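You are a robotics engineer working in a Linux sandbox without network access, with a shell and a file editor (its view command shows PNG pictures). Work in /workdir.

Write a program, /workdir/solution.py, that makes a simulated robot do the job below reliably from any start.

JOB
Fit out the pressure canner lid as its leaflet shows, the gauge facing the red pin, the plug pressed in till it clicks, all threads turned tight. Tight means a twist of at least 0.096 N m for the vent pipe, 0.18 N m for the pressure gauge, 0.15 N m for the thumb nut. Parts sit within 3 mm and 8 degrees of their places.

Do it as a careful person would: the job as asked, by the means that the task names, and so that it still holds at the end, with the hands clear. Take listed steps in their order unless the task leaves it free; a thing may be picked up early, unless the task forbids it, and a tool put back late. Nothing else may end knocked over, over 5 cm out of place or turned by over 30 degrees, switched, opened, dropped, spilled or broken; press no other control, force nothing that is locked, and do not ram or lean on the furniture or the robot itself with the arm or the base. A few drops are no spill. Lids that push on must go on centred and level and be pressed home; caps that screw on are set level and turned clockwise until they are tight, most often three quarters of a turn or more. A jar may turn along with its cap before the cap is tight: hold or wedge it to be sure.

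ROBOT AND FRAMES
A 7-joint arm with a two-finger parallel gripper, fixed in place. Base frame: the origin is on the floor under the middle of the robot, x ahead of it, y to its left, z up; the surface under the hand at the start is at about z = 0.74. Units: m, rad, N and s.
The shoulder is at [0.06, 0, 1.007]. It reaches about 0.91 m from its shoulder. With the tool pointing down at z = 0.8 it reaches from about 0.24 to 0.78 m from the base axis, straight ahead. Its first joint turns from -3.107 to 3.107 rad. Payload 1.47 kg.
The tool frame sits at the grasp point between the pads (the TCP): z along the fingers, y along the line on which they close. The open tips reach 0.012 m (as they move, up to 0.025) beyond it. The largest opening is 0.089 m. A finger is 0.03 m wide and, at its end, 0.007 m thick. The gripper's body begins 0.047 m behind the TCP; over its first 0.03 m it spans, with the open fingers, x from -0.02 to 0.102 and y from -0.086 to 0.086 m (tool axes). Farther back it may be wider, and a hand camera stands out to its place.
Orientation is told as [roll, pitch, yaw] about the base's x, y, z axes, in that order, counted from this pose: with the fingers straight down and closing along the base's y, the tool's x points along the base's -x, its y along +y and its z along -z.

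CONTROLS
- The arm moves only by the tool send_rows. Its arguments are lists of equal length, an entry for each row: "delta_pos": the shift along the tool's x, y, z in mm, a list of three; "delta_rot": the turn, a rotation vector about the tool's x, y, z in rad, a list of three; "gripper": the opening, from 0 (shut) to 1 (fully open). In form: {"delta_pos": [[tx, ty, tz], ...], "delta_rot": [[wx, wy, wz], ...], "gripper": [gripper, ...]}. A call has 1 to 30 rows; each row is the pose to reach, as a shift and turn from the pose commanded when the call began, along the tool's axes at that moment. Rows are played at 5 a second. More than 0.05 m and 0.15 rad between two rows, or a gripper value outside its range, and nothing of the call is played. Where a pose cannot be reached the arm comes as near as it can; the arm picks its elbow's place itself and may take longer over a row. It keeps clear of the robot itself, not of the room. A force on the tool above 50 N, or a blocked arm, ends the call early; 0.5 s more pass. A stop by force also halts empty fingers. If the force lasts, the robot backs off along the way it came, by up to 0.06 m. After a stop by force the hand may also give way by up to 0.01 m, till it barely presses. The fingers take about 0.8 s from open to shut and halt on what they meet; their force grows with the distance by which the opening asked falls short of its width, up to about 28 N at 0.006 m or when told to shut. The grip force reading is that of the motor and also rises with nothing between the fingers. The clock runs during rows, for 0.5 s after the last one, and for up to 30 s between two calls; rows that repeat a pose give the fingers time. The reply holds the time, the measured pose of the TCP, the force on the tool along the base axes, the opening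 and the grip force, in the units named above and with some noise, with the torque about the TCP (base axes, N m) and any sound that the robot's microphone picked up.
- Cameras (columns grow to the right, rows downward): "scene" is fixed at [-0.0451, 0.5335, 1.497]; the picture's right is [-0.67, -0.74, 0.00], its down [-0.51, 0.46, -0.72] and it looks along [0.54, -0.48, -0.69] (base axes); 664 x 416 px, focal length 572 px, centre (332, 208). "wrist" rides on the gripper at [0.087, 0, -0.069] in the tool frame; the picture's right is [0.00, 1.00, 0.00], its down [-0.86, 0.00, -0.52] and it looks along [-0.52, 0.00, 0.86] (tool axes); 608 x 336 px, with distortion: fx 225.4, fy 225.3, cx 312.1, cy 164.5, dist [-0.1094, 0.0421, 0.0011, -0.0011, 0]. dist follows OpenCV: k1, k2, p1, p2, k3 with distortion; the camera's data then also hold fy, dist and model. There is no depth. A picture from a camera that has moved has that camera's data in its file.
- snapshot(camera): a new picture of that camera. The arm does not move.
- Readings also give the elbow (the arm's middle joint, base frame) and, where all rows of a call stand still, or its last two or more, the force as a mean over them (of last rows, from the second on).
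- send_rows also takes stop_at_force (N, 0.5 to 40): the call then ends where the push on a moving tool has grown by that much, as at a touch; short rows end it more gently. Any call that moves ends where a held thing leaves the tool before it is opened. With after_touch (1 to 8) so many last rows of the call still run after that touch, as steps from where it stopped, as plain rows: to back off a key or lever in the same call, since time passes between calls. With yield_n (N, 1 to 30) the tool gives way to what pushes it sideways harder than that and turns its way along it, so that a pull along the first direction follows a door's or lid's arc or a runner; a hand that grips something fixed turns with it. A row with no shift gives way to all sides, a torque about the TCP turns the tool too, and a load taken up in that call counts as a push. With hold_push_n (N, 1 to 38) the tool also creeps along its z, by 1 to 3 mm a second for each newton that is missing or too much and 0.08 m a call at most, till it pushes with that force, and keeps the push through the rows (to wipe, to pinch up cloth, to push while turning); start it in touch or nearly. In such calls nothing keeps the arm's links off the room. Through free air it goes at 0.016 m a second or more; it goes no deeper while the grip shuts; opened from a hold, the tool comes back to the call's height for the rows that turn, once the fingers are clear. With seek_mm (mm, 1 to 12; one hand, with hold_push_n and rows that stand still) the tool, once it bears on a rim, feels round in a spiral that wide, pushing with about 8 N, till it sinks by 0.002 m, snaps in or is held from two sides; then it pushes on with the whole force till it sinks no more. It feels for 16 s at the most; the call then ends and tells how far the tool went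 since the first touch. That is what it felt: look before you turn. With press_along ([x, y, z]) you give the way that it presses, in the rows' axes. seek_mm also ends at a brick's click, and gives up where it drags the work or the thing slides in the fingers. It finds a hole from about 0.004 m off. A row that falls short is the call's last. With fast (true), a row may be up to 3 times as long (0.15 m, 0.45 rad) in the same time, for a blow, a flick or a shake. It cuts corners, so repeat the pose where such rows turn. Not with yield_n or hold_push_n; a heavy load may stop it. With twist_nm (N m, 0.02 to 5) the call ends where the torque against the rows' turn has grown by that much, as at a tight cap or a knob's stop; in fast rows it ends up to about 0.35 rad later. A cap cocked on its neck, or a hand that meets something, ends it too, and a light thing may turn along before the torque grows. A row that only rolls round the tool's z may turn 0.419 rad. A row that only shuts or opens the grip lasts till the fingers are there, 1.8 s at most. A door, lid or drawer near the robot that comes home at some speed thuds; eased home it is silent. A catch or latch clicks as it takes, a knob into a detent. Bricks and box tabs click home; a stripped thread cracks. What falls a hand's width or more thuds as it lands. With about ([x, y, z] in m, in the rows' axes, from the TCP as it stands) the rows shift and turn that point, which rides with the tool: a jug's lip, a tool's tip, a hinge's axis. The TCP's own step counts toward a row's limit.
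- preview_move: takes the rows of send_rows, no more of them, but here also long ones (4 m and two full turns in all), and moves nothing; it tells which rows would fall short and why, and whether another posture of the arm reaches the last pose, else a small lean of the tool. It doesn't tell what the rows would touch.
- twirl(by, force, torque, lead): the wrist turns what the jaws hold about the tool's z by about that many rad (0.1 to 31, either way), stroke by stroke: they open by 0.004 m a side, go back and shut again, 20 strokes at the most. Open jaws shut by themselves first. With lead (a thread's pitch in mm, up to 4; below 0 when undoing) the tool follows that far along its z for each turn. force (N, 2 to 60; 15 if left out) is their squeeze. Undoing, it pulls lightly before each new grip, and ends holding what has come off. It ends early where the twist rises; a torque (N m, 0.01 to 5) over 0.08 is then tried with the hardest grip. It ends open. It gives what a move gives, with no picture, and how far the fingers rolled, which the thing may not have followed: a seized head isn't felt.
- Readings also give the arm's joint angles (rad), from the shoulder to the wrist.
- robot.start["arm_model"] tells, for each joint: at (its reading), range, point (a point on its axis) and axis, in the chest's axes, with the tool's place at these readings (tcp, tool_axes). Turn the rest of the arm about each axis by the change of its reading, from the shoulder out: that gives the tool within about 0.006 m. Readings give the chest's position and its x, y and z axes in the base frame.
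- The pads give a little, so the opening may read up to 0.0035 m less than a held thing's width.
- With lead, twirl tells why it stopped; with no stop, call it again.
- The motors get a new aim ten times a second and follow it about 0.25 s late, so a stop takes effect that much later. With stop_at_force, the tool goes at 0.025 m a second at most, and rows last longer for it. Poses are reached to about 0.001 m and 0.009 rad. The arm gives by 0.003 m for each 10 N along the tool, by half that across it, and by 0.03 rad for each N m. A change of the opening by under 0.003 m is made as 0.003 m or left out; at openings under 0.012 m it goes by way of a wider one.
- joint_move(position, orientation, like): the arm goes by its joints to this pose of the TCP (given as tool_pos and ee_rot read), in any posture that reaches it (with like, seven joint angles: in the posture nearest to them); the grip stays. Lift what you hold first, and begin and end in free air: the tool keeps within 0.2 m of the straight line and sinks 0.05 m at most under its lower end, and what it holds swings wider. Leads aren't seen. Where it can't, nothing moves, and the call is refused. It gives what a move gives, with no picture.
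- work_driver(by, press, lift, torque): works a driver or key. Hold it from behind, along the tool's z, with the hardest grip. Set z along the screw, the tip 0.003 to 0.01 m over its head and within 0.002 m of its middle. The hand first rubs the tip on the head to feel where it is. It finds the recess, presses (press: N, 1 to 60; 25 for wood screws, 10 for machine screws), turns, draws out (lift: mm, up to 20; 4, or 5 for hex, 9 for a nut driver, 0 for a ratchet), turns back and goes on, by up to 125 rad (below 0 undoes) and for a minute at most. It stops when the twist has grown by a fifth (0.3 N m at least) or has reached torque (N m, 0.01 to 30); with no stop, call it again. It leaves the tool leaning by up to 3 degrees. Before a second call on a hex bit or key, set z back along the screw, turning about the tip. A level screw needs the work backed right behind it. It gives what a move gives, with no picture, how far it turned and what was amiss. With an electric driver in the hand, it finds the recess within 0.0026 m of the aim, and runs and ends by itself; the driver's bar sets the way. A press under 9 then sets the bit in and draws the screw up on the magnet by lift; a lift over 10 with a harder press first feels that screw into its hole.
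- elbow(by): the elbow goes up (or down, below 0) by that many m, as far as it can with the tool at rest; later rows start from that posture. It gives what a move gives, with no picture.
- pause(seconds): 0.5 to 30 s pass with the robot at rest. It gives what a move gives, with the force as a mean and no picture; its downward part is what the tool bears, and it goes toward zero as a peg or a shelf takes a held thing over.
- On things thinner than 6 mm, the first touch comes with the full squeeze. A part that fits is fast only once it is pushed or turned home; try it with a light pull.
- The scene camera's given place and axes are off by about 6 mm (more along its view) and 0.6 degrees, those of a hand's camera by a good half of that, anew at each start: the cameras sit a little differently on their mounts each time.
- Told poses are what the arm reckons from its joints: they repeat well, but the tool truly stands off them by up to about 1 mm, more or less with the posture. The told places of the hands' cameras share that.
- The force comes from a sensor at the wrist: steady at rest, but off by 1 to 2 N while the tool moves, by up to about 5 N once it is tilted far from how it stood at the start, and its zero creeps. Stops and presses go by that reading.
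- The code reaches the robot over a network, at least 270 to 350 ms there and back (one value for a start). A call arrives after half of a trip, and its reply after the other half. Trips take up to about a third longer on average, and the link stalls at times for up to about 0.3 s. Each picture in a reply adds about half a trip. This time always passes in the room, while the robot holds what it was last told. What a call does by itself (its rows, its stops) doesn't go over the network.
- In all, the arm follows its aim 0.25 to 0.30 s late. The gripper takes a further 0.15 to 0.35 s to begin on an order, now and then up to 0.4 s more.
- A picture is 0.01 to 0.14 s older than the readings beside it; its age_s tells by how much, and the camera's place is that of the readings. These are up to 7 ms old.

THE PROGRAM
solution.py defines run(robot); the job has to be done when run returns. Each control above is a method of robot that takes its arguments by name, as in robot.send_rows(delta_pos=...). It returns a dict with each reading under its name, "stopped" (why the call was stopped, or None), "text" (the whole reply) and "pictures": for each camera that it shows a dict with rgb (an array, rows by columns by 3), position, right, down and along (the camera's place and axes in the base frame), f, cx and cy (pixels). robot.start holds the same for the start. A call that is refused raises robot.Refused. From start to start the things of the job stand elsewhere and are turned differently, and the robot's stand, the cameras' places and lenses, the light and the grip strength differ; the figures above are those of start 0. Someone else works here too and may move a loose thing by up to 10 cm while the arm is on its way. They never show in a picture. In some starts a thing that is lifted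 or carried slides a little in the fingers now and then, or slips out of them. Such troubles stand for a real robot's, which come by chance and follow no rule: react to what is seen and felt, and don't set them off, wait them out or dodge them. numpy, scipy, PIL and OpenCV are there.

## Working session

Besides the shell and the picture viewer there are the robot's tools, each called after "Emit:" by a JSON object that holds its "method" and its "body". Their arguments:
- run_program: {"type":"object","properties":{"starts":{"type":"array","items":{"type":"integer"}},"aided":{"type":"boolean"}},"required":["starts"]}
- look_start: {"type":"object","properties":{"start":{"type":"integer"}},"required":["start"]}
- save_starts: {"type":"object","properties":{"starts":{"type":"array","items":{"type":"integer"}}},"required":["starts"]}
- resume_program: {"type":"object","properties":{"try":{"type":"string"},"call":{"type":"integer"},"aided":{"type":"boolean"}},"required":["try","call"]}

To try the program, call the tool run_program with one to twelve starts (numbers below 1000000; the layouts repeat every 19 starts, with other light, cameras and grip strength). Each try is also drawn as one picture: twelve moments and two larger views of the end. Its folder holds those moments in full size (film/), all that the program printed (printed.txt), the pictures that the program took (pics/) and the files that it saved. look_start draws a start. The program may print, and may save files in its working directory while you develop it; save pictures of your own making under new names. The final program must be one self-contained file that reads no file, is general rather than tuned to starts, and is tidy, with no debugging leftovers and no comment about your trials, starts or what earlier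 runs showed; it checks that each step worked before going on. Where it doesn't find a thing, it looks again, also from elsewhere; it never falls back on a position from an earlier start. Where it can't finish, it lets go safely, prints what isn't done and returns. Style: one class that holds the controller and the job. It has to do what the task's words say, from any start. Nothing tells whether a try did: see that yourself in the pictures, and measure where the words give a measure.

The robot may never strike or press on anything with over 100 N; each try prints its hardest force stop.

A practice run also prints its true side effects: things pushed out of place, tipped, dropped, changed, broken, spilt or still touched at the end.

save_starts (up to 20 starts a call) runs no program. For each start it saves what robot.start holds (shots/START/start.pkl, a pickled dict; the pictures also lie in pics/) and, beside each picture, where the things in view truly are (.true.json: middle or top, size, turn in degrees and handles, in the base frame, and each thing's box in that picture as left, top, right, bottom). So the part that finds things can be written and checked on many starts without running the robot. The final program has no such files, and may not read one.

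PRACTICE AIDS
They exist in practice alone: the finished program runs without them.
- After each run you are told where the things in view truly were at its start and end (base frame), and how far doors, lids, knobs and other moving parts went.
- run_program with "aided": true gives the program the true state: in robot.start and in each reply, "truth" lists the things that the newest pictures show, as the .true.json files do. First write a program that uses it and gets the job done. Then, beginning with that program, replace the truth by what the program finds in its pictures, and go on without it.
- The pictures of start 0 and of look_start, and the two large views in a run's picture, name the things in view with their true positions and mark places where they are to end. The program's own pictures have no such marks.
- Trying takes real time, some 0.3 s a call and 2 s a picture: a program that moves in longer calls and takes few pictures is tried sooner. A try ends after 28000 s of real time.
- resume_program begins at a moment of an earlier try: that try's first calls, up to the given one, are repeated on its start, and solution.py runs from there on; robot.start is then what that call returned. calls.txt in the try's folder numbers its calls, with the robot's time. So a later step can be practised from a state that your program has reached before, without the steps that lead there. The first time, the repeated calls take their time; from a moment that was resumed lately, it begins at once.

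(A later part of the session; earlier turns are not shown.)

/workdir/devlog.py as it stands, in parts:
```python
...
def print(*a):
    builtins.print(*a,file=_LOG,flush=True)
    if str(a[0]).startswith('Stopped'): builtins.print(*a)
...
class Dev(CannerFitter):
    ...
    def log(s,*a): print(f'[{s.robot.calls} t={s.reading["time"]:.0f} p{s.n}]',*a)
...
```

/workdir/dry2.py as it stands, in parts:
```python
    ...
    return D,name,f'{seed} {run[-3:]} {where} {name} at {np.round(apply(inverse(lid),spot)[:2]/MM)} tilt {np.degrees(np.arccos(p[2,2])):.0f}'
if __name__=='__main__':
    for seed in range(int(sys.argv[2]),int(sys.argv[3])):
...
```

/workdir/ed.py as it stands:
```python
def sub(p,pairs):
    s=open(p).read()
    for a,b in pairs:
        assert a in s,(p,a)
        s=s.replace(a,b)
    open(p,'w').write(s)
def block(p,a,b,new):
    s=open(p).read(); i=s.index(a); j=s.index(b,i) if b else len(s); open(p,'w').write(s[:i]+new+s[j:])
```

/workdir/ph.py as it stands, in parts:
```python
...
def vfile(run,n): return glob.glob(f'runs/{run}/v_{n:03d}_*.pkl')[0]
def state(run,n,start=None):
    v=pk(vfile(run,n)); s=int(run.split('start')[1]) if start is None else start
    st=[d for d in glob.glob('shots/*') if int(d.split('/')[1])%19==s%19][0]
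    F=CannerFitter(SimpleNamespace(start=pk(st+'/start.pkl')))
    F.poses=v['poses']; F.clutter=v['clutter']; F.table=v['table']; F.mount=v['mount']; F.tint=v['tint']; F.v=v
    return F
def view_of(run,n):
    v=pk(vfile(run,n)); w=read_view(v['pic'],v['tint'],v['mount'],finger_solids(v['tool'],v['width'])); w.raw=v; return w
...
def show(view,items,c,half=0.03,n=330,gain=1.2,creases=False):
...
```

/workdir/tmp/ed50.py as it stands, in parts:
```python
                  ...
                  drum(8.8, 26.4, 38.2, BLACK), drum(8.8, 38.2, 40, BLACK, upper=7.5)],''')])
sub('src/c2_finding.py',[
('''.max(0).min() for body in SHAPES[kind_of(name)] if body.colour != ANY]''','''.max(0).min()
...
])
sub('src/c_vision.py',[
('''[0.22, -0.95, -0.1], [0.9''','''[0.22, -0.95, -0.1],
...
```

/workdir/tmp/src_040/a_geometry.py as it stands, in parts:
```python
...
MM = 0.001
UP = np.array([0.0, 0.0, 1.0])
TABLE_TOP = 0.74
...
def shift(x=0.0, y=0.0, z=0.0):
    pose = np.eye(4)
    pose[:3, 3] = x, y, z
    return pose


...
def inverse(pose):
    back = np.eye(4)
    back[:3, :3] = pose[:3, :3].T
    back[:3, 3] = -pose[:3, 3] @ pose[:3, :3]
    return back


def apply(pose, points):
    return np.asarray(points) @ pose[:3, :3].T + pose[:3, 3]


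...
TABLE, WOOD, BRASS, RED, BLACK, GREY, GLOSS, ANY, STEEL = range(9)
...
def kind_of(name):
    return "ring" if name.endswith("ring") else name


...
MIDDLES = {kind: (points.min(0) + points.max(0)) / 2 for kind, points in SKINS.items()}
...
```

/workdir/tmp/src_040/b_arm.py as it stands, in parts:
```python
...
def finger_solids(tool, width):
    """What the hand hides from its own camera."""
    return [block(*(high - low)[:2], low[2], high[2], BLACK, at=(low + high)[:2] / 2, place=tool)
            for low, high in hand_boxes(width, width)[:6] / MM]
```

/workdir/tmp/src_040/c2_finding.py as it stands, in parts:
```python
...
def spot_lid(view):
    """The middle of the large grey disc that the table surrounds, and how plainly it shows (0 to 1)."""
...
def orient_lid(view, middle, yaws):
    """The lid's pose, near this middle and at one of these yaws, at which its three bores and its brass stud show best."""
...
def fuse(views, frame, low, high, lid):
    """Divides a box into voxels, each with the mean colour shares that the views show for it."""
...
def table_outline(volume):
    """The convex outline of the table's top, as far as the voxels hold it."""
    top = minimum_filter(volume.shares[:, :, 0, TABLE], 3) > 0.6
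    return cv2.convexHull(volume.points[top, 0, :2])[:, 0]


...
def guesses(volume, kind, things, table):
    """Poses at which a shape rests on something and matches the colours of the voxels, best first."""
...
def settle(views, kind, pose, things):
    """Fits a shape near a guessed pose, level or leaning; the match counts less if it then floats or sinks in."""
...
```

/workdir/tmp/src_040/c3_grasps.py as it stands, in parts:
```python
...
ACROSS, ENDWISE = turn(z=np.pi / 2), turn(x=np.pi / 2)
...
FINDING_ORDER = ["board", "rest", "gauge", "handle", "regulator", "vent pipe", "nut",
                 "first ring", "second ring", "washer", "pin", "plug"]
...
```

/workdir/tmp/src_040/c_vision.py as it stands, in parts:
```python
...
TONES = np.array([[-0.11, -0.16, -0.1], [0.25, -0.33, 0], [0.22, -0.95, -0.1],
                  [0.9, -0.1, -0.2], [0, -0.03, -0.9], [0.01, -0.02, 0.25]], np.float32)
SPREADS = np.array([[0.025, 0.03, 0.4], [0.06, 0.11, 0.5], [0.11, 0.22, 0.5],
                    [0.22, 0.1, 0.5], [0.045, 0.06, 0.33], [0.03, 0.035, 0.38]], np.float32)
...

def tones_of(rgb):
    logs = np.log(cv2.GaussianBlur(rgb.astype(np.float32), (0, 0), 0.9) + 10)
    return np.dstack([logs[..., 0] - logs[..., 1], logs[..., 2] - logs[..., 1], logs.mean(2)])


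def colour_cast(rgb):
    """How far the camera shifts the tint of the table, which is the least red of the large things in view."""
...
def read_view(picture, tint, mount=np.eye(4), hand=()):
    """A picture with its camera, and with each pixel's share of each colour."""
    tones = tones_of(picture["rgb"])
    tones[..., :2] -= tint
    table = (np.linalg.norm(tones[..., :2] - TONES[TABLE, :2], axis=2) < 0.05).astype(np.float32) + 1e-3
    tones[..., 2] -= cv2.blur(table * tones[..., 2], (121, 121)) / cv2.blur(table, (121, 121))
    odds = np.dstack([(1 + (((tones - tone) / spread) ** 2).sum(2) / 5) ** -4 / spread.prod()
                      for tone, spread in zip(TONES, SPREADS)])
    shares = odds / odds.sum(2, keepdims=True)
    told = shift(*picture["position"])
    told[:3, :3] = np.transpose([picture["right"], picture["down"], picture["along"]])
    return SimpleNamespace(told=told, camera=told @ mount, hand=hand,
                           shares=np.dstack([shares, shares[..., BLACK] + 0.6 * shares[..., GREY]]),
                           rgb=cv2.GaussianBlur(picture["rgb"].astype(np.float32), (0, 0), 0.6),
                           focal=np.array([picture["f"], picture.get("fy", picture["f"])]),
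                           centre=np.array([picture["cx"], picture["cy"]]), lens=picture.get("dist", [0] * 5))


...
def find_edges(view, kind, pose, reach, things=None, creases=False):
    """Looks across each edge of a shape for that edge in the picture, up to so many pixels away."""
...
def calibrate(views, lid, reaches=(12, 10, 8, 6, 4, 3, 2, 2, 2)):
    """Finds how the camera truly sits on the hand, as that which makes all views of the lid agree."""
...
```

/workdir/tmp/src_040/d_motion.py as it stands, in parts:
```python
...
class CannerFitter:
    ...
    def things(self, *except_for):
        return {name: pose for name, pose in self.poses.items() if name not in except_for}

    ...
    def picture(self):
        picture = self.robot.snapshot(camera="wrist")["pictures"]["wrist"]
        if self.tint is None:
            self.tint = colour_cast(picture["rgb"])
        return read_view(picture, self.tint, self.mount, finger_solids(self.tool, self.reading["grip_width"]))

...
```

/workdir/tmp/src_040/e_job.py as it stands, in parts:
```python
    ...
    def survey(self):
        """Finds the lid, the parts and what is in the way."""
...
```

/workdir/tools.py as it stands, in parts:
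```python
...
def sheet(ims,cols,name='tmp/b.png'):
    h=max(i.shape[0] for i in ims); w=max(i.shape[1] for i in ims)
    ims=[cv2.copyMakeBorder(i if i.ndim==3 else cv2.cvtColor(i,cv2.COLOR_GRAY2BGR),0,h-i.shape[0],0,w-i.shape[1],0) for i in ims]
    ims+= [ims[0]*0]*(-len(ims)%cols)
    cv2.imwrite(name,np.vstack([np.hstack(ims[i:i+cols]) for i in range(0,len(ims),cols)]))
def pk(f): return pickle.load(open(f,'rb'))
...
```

View /workdir/runs/040_start147/film.png

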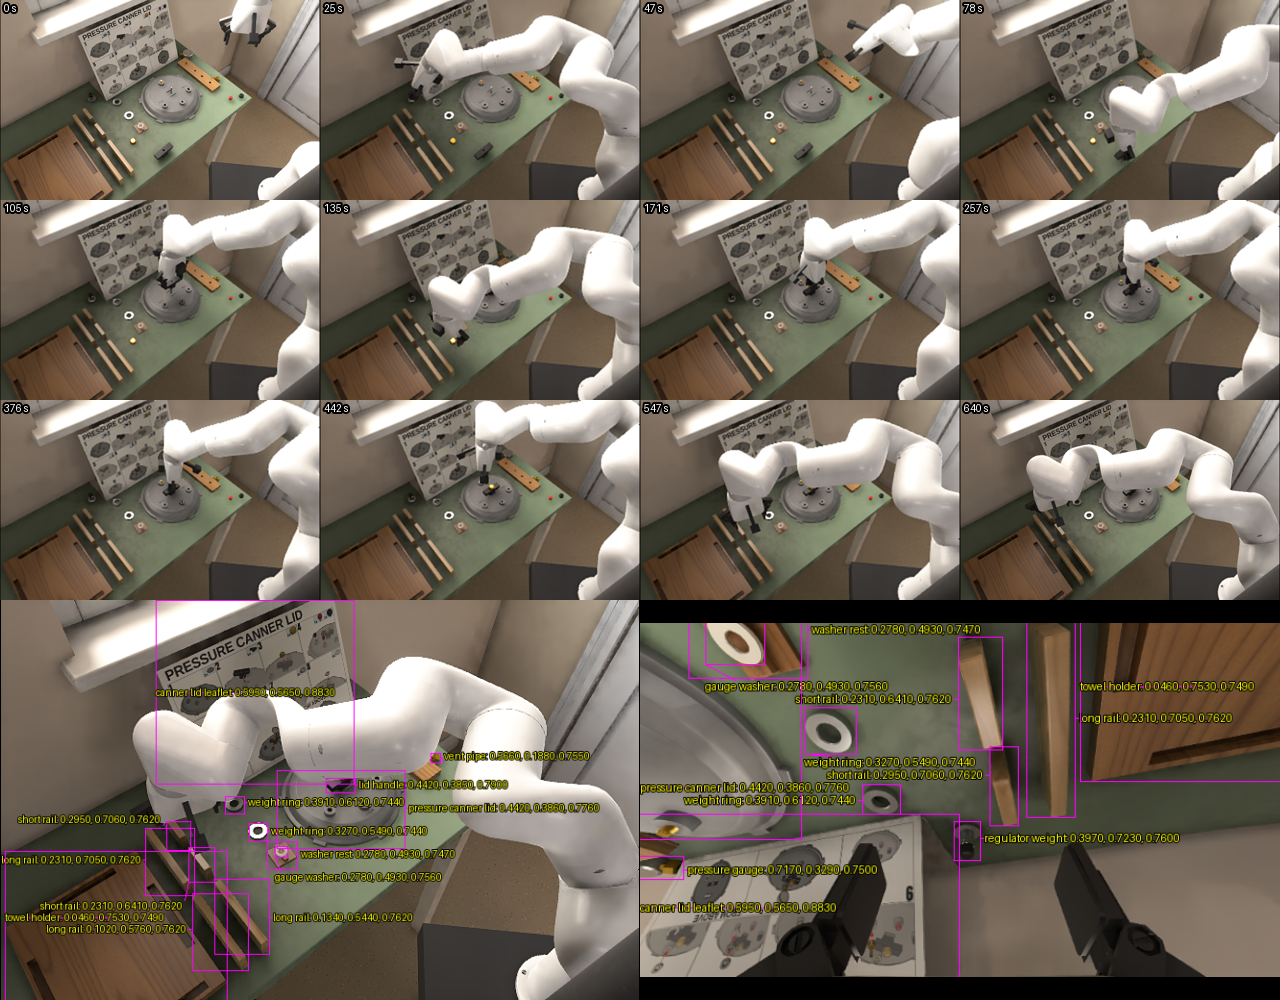

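```bash
cd /workdir && cat > tmp/p7.py <<'E'
from ph import *
def sheet2(run,ns,out,cols=3,scale=0.7):
    ims=[]
    for n in ns:
        im=np.ascontiguousarray(pk(vfile(run,n))['pic']['rgb'][...,::-1]); im=cv2.resize(im,None,fx=scale,fy=scale,interpolation=cv2.INTER_AREA); cv2.putText(im,str(n),(4,16),0,0.55,(0,255,255),2); ims.append(im)
    while len(ims)%cols: ims.append(ims[0]*0)
    cv2.imwrite(out,np.vstack([np.hstack(ims[i:i+cols]) for i in range(0,len(ims),cols)]))
if __name__=='__main__':
    sheet2(sys.argv[1],eval(sys.argv[2]),'tmp/sheet.png')
    F=state(sys.argv[1],int(sys.argv[3])); lid=F.poses['lid']
    print(np.round(apply(inverse(lid),np.c_[F.table,np.full(len(F.table),0.74)])[:,:2]/MM).astype(int).tolist())
    for k,p in F.poses.items(): print(k,np.round(apply(inverse(lid),apply(p,MIDDLES[kind_of(k)]))/MM),end='; ')
E
OMP_NUM_THREADS=1 PYTHONPATH=$PYTHONPATH:. python3 tmp/p7.py 040_start147 'range(12)' 12
```

```text
[[247, -272], [298, 235], [298, 238], [298, 373], [298, 391], [298, 394], [298, 397], [295, 397], [277, 397], [187, 397], [-215, 397], [-218, 397], [-221, 268], [-221, 175], [-221, 157], [-221, 154], [-218, 100], [-104, -209], [-77, -239], [28, -272], [43, -275], [85, -275], [91, -275]]
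lid [ 0. -0. 36.]; leaflet [235.  19. 144.]; rest [-39. 192.   8.]; gauge [ 154. -234.   11.]; handle [-183.  194.   16.]; regulator [206. 271.  21.]; vent pipe [ -53. -228.   15.]; nut [-71. 253.   8.]; first ring [124. 196.   5.]; second ring [ 35. 197.   5.]; washer [-40. 192.  17.]; 
```

View /workdir/tmp/sheet.png

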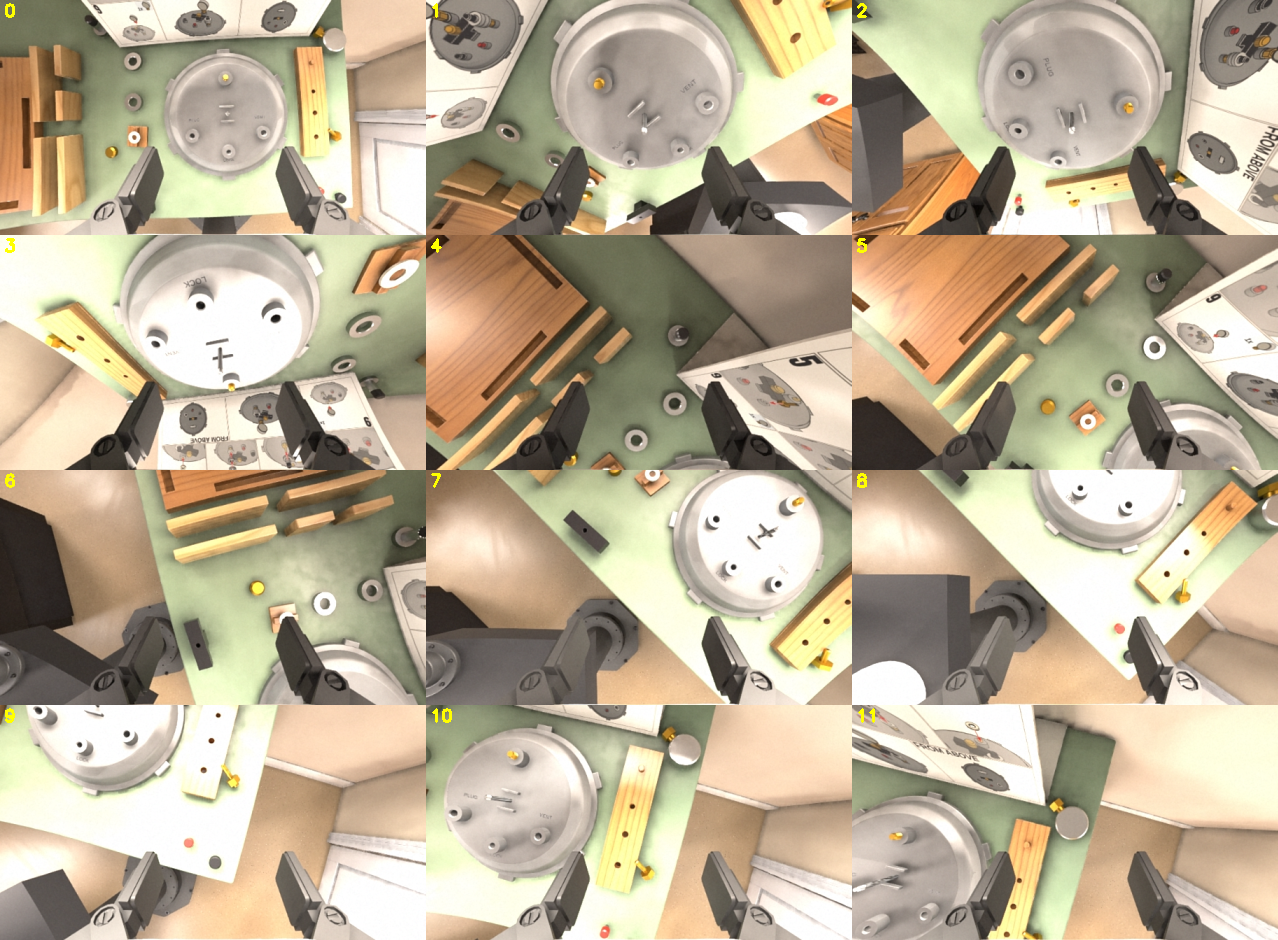

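```bash
cd /workdir && export OMP_NUM_THREADS=1 PYTHONPATH=$PYTHONPATH:. && python3 tmp/p7.py 040_start146 '[16,17,18,92,93,94]' 95; echo; python3 - <<'E'
from ph import *
im=pk(vfile('040_start147',7))['pic']['rgb']
for x,y in((140,20),(200,30),(260,40),(300,90),(330,150),(360,200),(400,240),(440,280),(470,300)): print((x,y),im[y-3:y+4,x-3:x+4].reshape(-1,3).mean(0).round(),end=' ')
print()
im=pk(vfile('040_start147',9))['pic']['rgb']
for x,y in((100,150),(200,170),(320,170),(330,120),(290,20),(290,70),(285,115),(269,197),(307,224)): print((x,y),im[y-2:y+3,x-2:x+3].reshape(-1,3).mean(0).round(),end=' ')
print()
R=[]
for d in sorted(glob.glob('runs/0[1234]*_start1*')):
    fs=sorted(glob.glob(d+'/v_0[01]*_survey.pkl'))
    if len(fs)<10: continue
    ims=[pk(f)['pic']['rgb'] for f in fs]; R.append((round(float(np.mean([(i[...,1]>245).mean() for i in ims])),3),int(np.mean([np.median(i) for i in ims])),d[5:8]+d[-4:]))
print(sorted(R)[::-1])
E
```

```text
[[298, -272], [298, -263], [298, 367], [298, 379], [298, 397], [280, 397], [-218, 397], [-221, 211], [-221, 208], [-221, 154], [-218, -272], [-215, -275], [-203, -275], [-161, -275], [-86, -275]]
lid [ 0. -0. 36.]; leaflet [229. -10. 144.]; board [  20. -200.   14.]; rest [-82. 206.   8.]; gauge [  49. -201.   29.]; regulator [-178.   85.   20.]; vent pipe [  97. -253.   11.]; nut [ 16. 202.   7.]; first ring [ 71. 198.   4.]; second ring [ -7. 279.   4.]; washer [-82. 206.  17.]; pin [-189. -205.   11.]; plug [-142. -211.   10.]; handle [120. 136.  11.]; 
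(140, 20) [175. 182. 142.] (200, 30) [197. 205. 158.] (260, 40) [208. 218. 170.] (300, 90) [236. 245. 196.] (330, 150) [254. 254. 223.] (360, 200) [254. 254. 229.] (400, 240) [72. 67. 60.] (440, 280) [91. 85. 79.] (470, 300) [178. 166. 156.] 
(100, 150) [254. 254. 240.] (200, 170) [254. 254. 254.] (320, 170) [254. 255. 254.] (330, 120) [173. 184. 144.] (290, 20) [254. 254. 254.] (290, 70) [255. 255. 255.] (285, 115) [255. 255. 242.] (269, 197) [254. 146. 127.] (307, 224) [126. 119. 114.] 
[(0.186, 174, '040t147'), (0.017, 100, '032t133'), (0.014, 86, '034t139'), (0.013, 141, '034t138'), (0.012, 90, '034t141'), (0.011, 84, '040t148'), (0.01, 115, '032t131'), (0.008, 90, '030t121'), (0.007, 86, '034t142'), (0.005, 119, '030t123'), (0.005, 119, '020t104'), (0.005, 118, '021t104'), (0.005, 108, '030t120'), (0.005, 104, '040t145'), (0.004, 118, '027t104'), (0.004, 97, '032t137'), (0.004, 90, '032t132'), (0.003, 102, '020t102'), (0.003, 102, '018t102'), (0.003, 101, '031t130'), (0.003, 101, '019t102'), (0.003, 98, '040t146'), (0.003, 91, '031t127'), (0.003, 90, '034t140'), (0.003, 88, '027t100'), (0.003, 88, '021t100'), (0.003, 87, '019t100'), (0.003, 86, '020t100'), (0.002, 101, '027t102'), (0.002, 96, '040t143'), (0.002, 88, '019t105'), (0.002, 82, '031t125'), (0.001, 111, '032t136'), (0.001, 92, '021t108'), (0.0, 97, '032t135'), (0.0, 93, '031t128'), (0.0, 93, '018t110'), (0.0, 93, '017t110'), (0.0, 90, '030t124'), (0.0, 88, '031t126'), (0.0, 87, '032t134'), (0.0, 84, '031t129'), (0.0, 84, '030t122'), (0.0, 81, '030t119'), (0.0, 64, '040t144')]
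```

View /workdir/tmp/sheet.png

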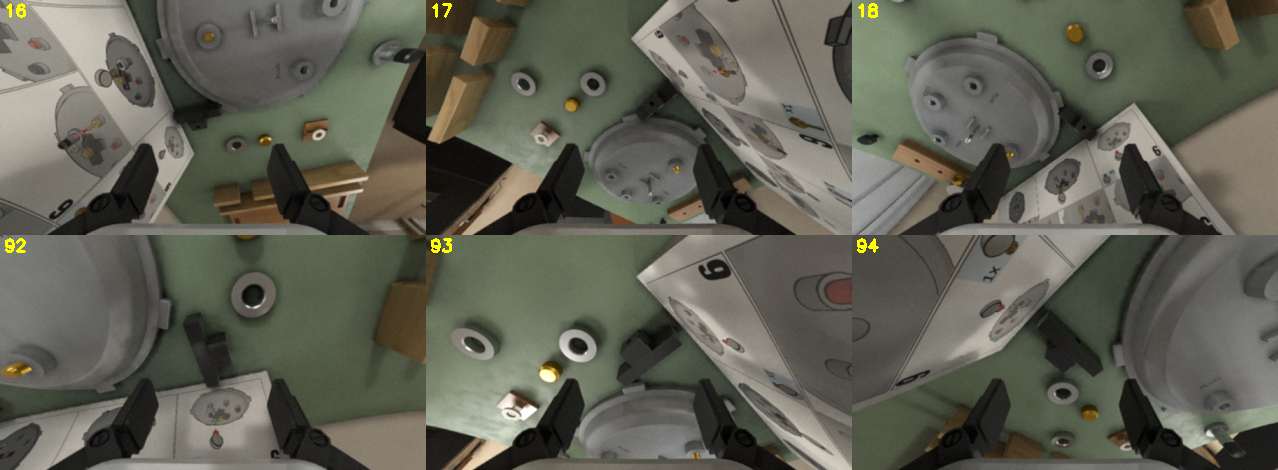

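```bash
cd /workdir
cat > bench.py <<'E'
"""bench.py MEDIAN RUN... : repeats the survey's vision on saved pictures, scaled to this median (0 = as is)."""
from ph import *
import ph
def scaled(pic,g,rng):
    if g==1: return pic
    x=pic['rgb'].astype(np.float32)*g
    if g<1: x+=rng.normal(0,1.5,x.shape)
    return dict(pic,rgb=np.clip(x,0,255).astype(np.uint8))
def bench(run,median):
    fs=sorted(glob.glob(f'runs/{run}/v_0[01]*_survey.pkl')); V=[pk(f) for f in fs]; ref=state(run,len(fs)); F=state(run,len(fs)); rng=np.random.default_rng(0)
    g=median/np.mean([np.median(v['pic']['rgb']) for v in V]) if median else 1
    pics=[scaled(v['pic'],g,rng) for v in V]; F.tint=colour_cast(pics[0]['rgb'])
    mk=lambda i,m:read_view(pics[i],F.tint,m,finger_solids(V[i]['tool'],V[i]['width']))
    first=[mk(i,np.eye(4)) for i in range(4)]
    lid=orient_lid(first[0],spot_lid(first[0])[0],np.radians(range(0,360,2))); m,lid=calibrate(first,lid); F.poses={'lid':lid}
    F.find_lid=lambda:first; F.scan=lambda s:[mk(i,m) for i in range(4,len(V))]
    M={}; old=ph.locate
    def loc(views,vol,kind,things,table):
        r=old(views,vol,kind,things,table); M[FINDING_ORDER[len(M)]]=r[1]; return r
    ph.locate=loc; F.survey(); ph.locate=old; out=[]
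    for n in ['lid','leaflet']+FINDING_ORDER:
        k=kind_of(n)
        if n not in F.poses: out.append(f'{n} MISSING({M.get(n,0):.2f})'); continue
        refs=[p for q,p in ref.poses.items() if kind_of(q)==k]
        if not refs: out.append(f'{n} new{np.round(apply(inverse(F.poses["lid"]),apply(F.poses[n],MIDDLES[k]))/MM)}({M.get(n,0):.2f})'); continue
        e=min(np.linalg.norm(apply(F.poses[n],MIDDLES[k])-apply(p,MIDDLES[k])) for p in refs)/MM
        if e>(0.7 if n=='lid' else 12 if n=='leaflet' else 4): out.append(f'{n} off{e:.1f}({M.get(n,0):.2f})')
    t=apply(inverse(F.poses['lid']),np.c_[F.table,np.full(len(F.table),0.74)])[:,:2]/MM
    print(run[-3:],'g%.2f'%g,'tint',np.round(F.tint-ref.tint,3),'area %.0f'%(cv2.contourArea(t.astype(np.float32))/1000),'mean %.2f min %.2f'%(np.mean(list(M.values())),min(M.values())),'clut',len(F.clutter),'; '.join(out),flush=True)
if __name__=='__main__':
    for run in sys.argv[2:]:
        try: bench(run,float(sys.argv[1]))
        except Exception as e: print(run,'EXC',repr(e)[:100])
E
export OMP_NUM_THREADS=1; (python3 bench.py 180 034_start138 034_start139 034_start140 040_start144 040_start145 040_start146 > tmp/b1.txt &) ; python3 bench.py 0 040_start147; python3 bench.py 45 034_start138 034_start139 034_start140 040_start144 040_start145; sleep 20; cat tmp/b1.txt
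```

```text
147 g1.00 tint [0. 0.] area 305 mean 0.41 min 0.02 clut 5796 board MISSING(0.15); pin MISSING(0.13); plug MISSING(0.02)
138 g0.32 tint [0.004 0.024] area 347 mean 0.42 min 0.22 clut 6641 
139 g0.52 tint [0.01  0.015] area 348 mean 0.56 min 0.40 clut 7297 
140 g0.50 tint [0.007 0.017] area 348 mean 0.52 min 0.29 clut 7548 
144 g0.69 tint [0.005 0.007] area 332 mean 0.49 min 0.26 clut 7026 
145 g0.43 tint [0.009 0.021] area 341 mean 0.53 min 0.38 clut 3330 
138 g1.28 tint [ 0.004 -0.019] area 319 mean 0.42 min 0.21 clut 5950 
139 g2.08 tint [-0.01 -0.01] area 335 mean 0.48 min 0.06 clut 4996 rest MISSING(0.06); washer MISSING(0.08)
140 g1.98 tint [-0.002 -0.014] area 339 mean 0.54 min 0.42 clut 7443 
144 g2.77 tint [-0.006 -0.021] area 298 mean 0.39 min 0.03 clut 5121 pin MISSING(0.03)
145 g1.72 tint [-0.004 -0.015] area 320 mean 0.54 min 0.33 clut 4220 
146 g1.82 tint [-0.005 -0.011] area 341 mean 0.50 min 0.37 clut 6101 
```

```bash
cd /workdir && cat > tmp/ed51.py <<'E'
from ed import *
block('src/c_vision.py','def tones_of(','    told = shift(','''def logs_of(rgb):
    return np.log(cv2.GaussianBlur(rgb.astype(np.float32), (0, 0), 0.9) + 10)


def tones_of(logs):
    return np.dstack([logs[..., 0] - logs[..., 1], logs[..., 2] - logs[..., 1], logs.mean(2)])


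def colour_cast(rgb):
    """How far the camera shifts the tint of the table, which is the least red of the large things in view."""
    tints = tones_of(logs_of(rgb))[::2, ::2, :2].reshape(-1, 2)
    middle = np.median(tints[tints[:, 0] < np.percentile(tints[:, 0], 8)], axis=0)
    for _ in range(6):
        middle = np.median(tints[np.linalg.norm(tints - middle, axis=1) < 0.06], axis=0)
    return middle - TONES[TABLE, :2]


def colour_shares(rgb, tint):
    """Each pixel's share of each colour. A channel that is clipped may truly be as bright as the colour would have it."""
    logs, offs = logs_of(rgb), []
    clipped = np.clip((np.exp(logs) - 250) / 12, 0, 1)
    for tone in TONES + np.float32([*tint, 0]):
        expected = logs[..., 2:] + np.float32([tone[0], 0, tone[1]]) - tone[1]
        offs.append(tones_of(logs + clipped * np.maximum(expected - logs, 0)) - tone)
    table = (np.linalg.norm(offs[TABLE][..., :2], axis=2) < 0.05) * (1 - clipped[..., 2]) + 1e-3
    light = cv2.blur(table * offs[TABLE][..., 2], (121, 121)) / cv2.blur(table, (121, 121)) + TONES[TABLE, 2]
    odds = np.dstack([(1 + (((off - light[..., None] * np.float32(UP)) / spread) ** 2).sum(2) / 5) ** -4 / spread.prod()
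                      for off, spread in zip(offs, SPREADS)])
    shares = odds / odds.sum(2, keepdims=True)
    return np.dstack([shares, shares[..., BLACK] + 0.6 * shares[..., GREY]])


def read_view(picture, tint, mount=np.eye(4), hand=()):
    """A picture with its camera and its colours."""
''')
sub('src/c_vision.py',[('''    return SimpleNamespace(told=told, camera=told @ mount, hand=hand,
                           shares=np.dstack([shares, shares[..., BLACK] + 0.6 * shares[..., GREY]]),
''','''    return SimpleNamespace(told=told, camera=told @ mount, hand=hand, shares=colour_shares(picture["rgb"], tint),
''')])
sub('src/c2_finding.py',[('''    """The convex outline of the table's top, as far as the voxels hold it."""
    top = minimum_filter(volume.shares[:, :, 0, TABLE], 3) > 0.6
    return cv2.convexHull(volume.points[top, 0, :2])[:, 0]
''','''    """The rectangle round the table's top, as far as the voxels hold it."""
    top = minimum_filter(volume.shares[:, :, 0, TABLE], 3) > 0.6
    return cv2.convexHull(cv2.boxPoints(cv2.minAreaRect(volume.points[top, 0, :2] / MM)))[:, 0] * MM
''')])
E
PYTHONPATH=. python3 tmp/ed51.py; export OMP_NUM_THREADS=1; (python3 bench.py 180 034_start138 034_start139 034_start140 040_start144 040_start145 040_start146 > tmp/b1.txt &) ; python3 bench.py 0 040_start147 034_start138 034_start139 032_start133 040_start148 034_start141; sleep 10; cat tmp/b1.txt
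cat > tmp/p8.py <<'E'
from ph import *
from bench import scaled
rng=np.random.default_rng(0)
for med in (0,50,160,190):
    out=[]
    for d in sorted(glob.glob('shots/*')):
        st=pk(d+'/start.pkl'); p0=st['pictures']['scene']; m0,_=spot_lid(read_view(p0,colour_cast(p0['rgb'])))
        p=scaled(p0,med/np.median(p0['rgb']) if med else 1,rng); m,pl=spot_lid(read_view(p,colour_cast(p['rgb']))); e=np.linalg.norm(m-m0)/MM
        out.append('%.2f'%pl+('!%d'%e if e>12 else '')+('(%d)'%np.median(p0['rgb']) if not med else ''))
    print(med,' '.join(out))
E
PYTHONPATH=$PYTHONPATH:. python3 tmp/p8.py
```

```text
147 g1.00 tint [0. 0.] area 349 mean 0.51 min 0.30 clut 7882 board new[  19. -184.   14.](0.30); pin new[-172. -192.   11.](0.62); plug new[-192. -240.    9.](0.63)
138 g1.00 tint [0. 0.] area 349 mean 0.46 min 0.26 clut 9162 
139 g1.00 tint [0. 0.] area 349 mean 0.58 min 0.40 clut 8249 
133 g1.00 tint [0. 0.] area 349 mean 0.56 min 0.39 clut 7202 
148 g1.00 tint [0. 0.] area 349 mean 0.52 min 0.34 clut 9509 
141 g1.00 tint [0. 0.] area 349 mean 0.52 min 0.37 clut 7342 
138 g1.28 tint [ 0.004 -0.019] area 349 mean 0.42 min 0.28 clut 8511 
139 g2.08 tint [-0.01 -0.01] area 345 mean 0.50 min 0.22 clut 5716 
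140 g1.98 tint [-0.002 -0.014] area 347 mean 0.51 min 0.42 clut 8482 
144 g2.77 tint [-0.006 -0.021] area 345 mean 0.43 min 0.17 clut 8129 washer off355.6(0.17)
145 g1.72 tint [-0.004 -0.015] area 349 mean 0.53 min 0.32 clut 5458 
146 g1.82 tint [-0.005 -0.011] area 347 mean 0.47 min 0.36 clut 7767 
0 0.93(107) 0.93(133) 0.92(98) 0.90(103) 0.94(127) 0.92(111) 0.89(95) 0.92(109) 0.94(107) 0.89(121) 0.86(80) 0.91(109) 0.84(101) 0.91(114) 0.93(121) 0.88(105) 0.92(133) 0.96(119) 0.92(102)
50 0.92 0.92 0.91 0.89 0.94 0.91 0.89 0.91 0.93 0.89 0.85 0.90 0.85 0.90 0.93 0.88 0.91 0.96 0.91
160 0.92 0.93 0.91 0.88 0.94 0.92 0.88 0.92 0.94 0.89 0.86 0.91 0.85 0.90 0.93 0.88 0.92 0.96 0.92
190 0.92 0.93 0.78 0.82 0.84 0.91 0.89 0.92 0.93 0.89 0.86 0.91 0.82 0.85 0.92 0.88 0.92 0.96 0.91
```

```bash
cd /workdir && head -qn1 runs/034_start1{38,39,41}/log.txt runs/040_start148/log.txt; cat > tmp/p9.py <<'E'
from ph import *
run='040_start146'; F=state(run,95); V=[view_of(run,n) for n in (92,93,94)]; p=F.poses['handle']; c=apply(p,MIDDLES['handle']); oth=F.things('handle')
vol=fuse(V,shift(*c[:2],TABLE_TOP),[-.06,-.06,0],[.06,.06,.1],F.poses['lid']); G=guesses(vol,'handle',oth,F.table); print([round(float(g[0]),2) for g in G[:5]],settle(V,'handle',p,oth)[1])
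cols=np.array([[80,200,80],[60,130,200],[0,220,255],[0,0,255],[0,0,0],[220,220,220]],np.float32)
rows=[[],[]]
for v in V:
    e=find_edges(v,'handle',p,2,things=oth); print(len(e.strength),e.strength.mean().round(2),np.abs(e.miss).mean().round(2))
    rows[0].append(show(v,[('handle',p)],c,0.07,gain=1.8)); v.raw['pic']['rgb']=(v.shares[...,:6]@cols)[...,::-1].astype(np.uint8); rows[1].append(show(v,[],c,0.07))
cv2.imwrite('tmp/sheet.png',np.vstack([np.hstack(r) for r in rows]))
E
OMP_NUM_THREADS=1 PYTHONPATH=$PYTHONPATH:. python3 tmp/p9.py
```

```text
[36 t=55 p12] survey 62s mount 3.2 -1.0 -2.2 clutter 8685
[36 t=58 p12] survey 76s mount -0.3 -1.3 -5.6 clutter 8247
[36 t=47 p12] survey 63s mount 4.8 3.4 -3.2 clutter 6105
[36 t=58 p12] survey 69s mount 5.4 -0.4 0.9 clutter 9511
[0.57, 0.44, 0.44, 0.43, 0.42] 0.050865187000579945
168 0.09 0.82
170 0.08 0.94
176 0.07 0.9
```

View /workdir/tmp/sheet.png

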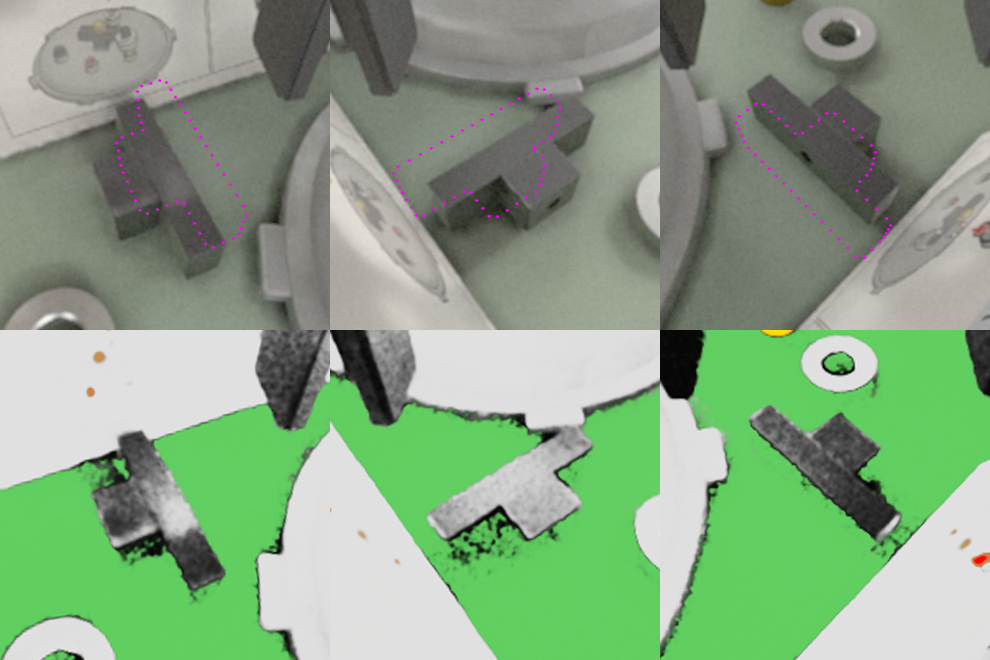

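```bash
cd /workdir && ls && wc -l src/*
```

```text
ba.py
bench.py
body.py
build.sh
collect.py
devlog.py
dry.py
dry2.py
dv.py
ed.py
lg.sh
lib0.py
mkres.py
moved.py
ov.py
ph.py
pics
runs
shots
sm.py
solution.py
src
start0
t1.py
t10.py
t11.py
t12.py
t13.py
t14.py
t15.py
t2.py
t3.py
t4.py
t5.py
t6.py
t7.py
t8.py
t9.py
t9b.py
tmp
tools.py
truthpose.py
  197 src/a_geometry.py
  113 src/b_arm.py
  233 src/c2_finding.py
  111 src/c3_grasps.py
  174 src/c_vision.py
  209 src/d_motion.py
  595 src/e_job.py
 1632 total
```

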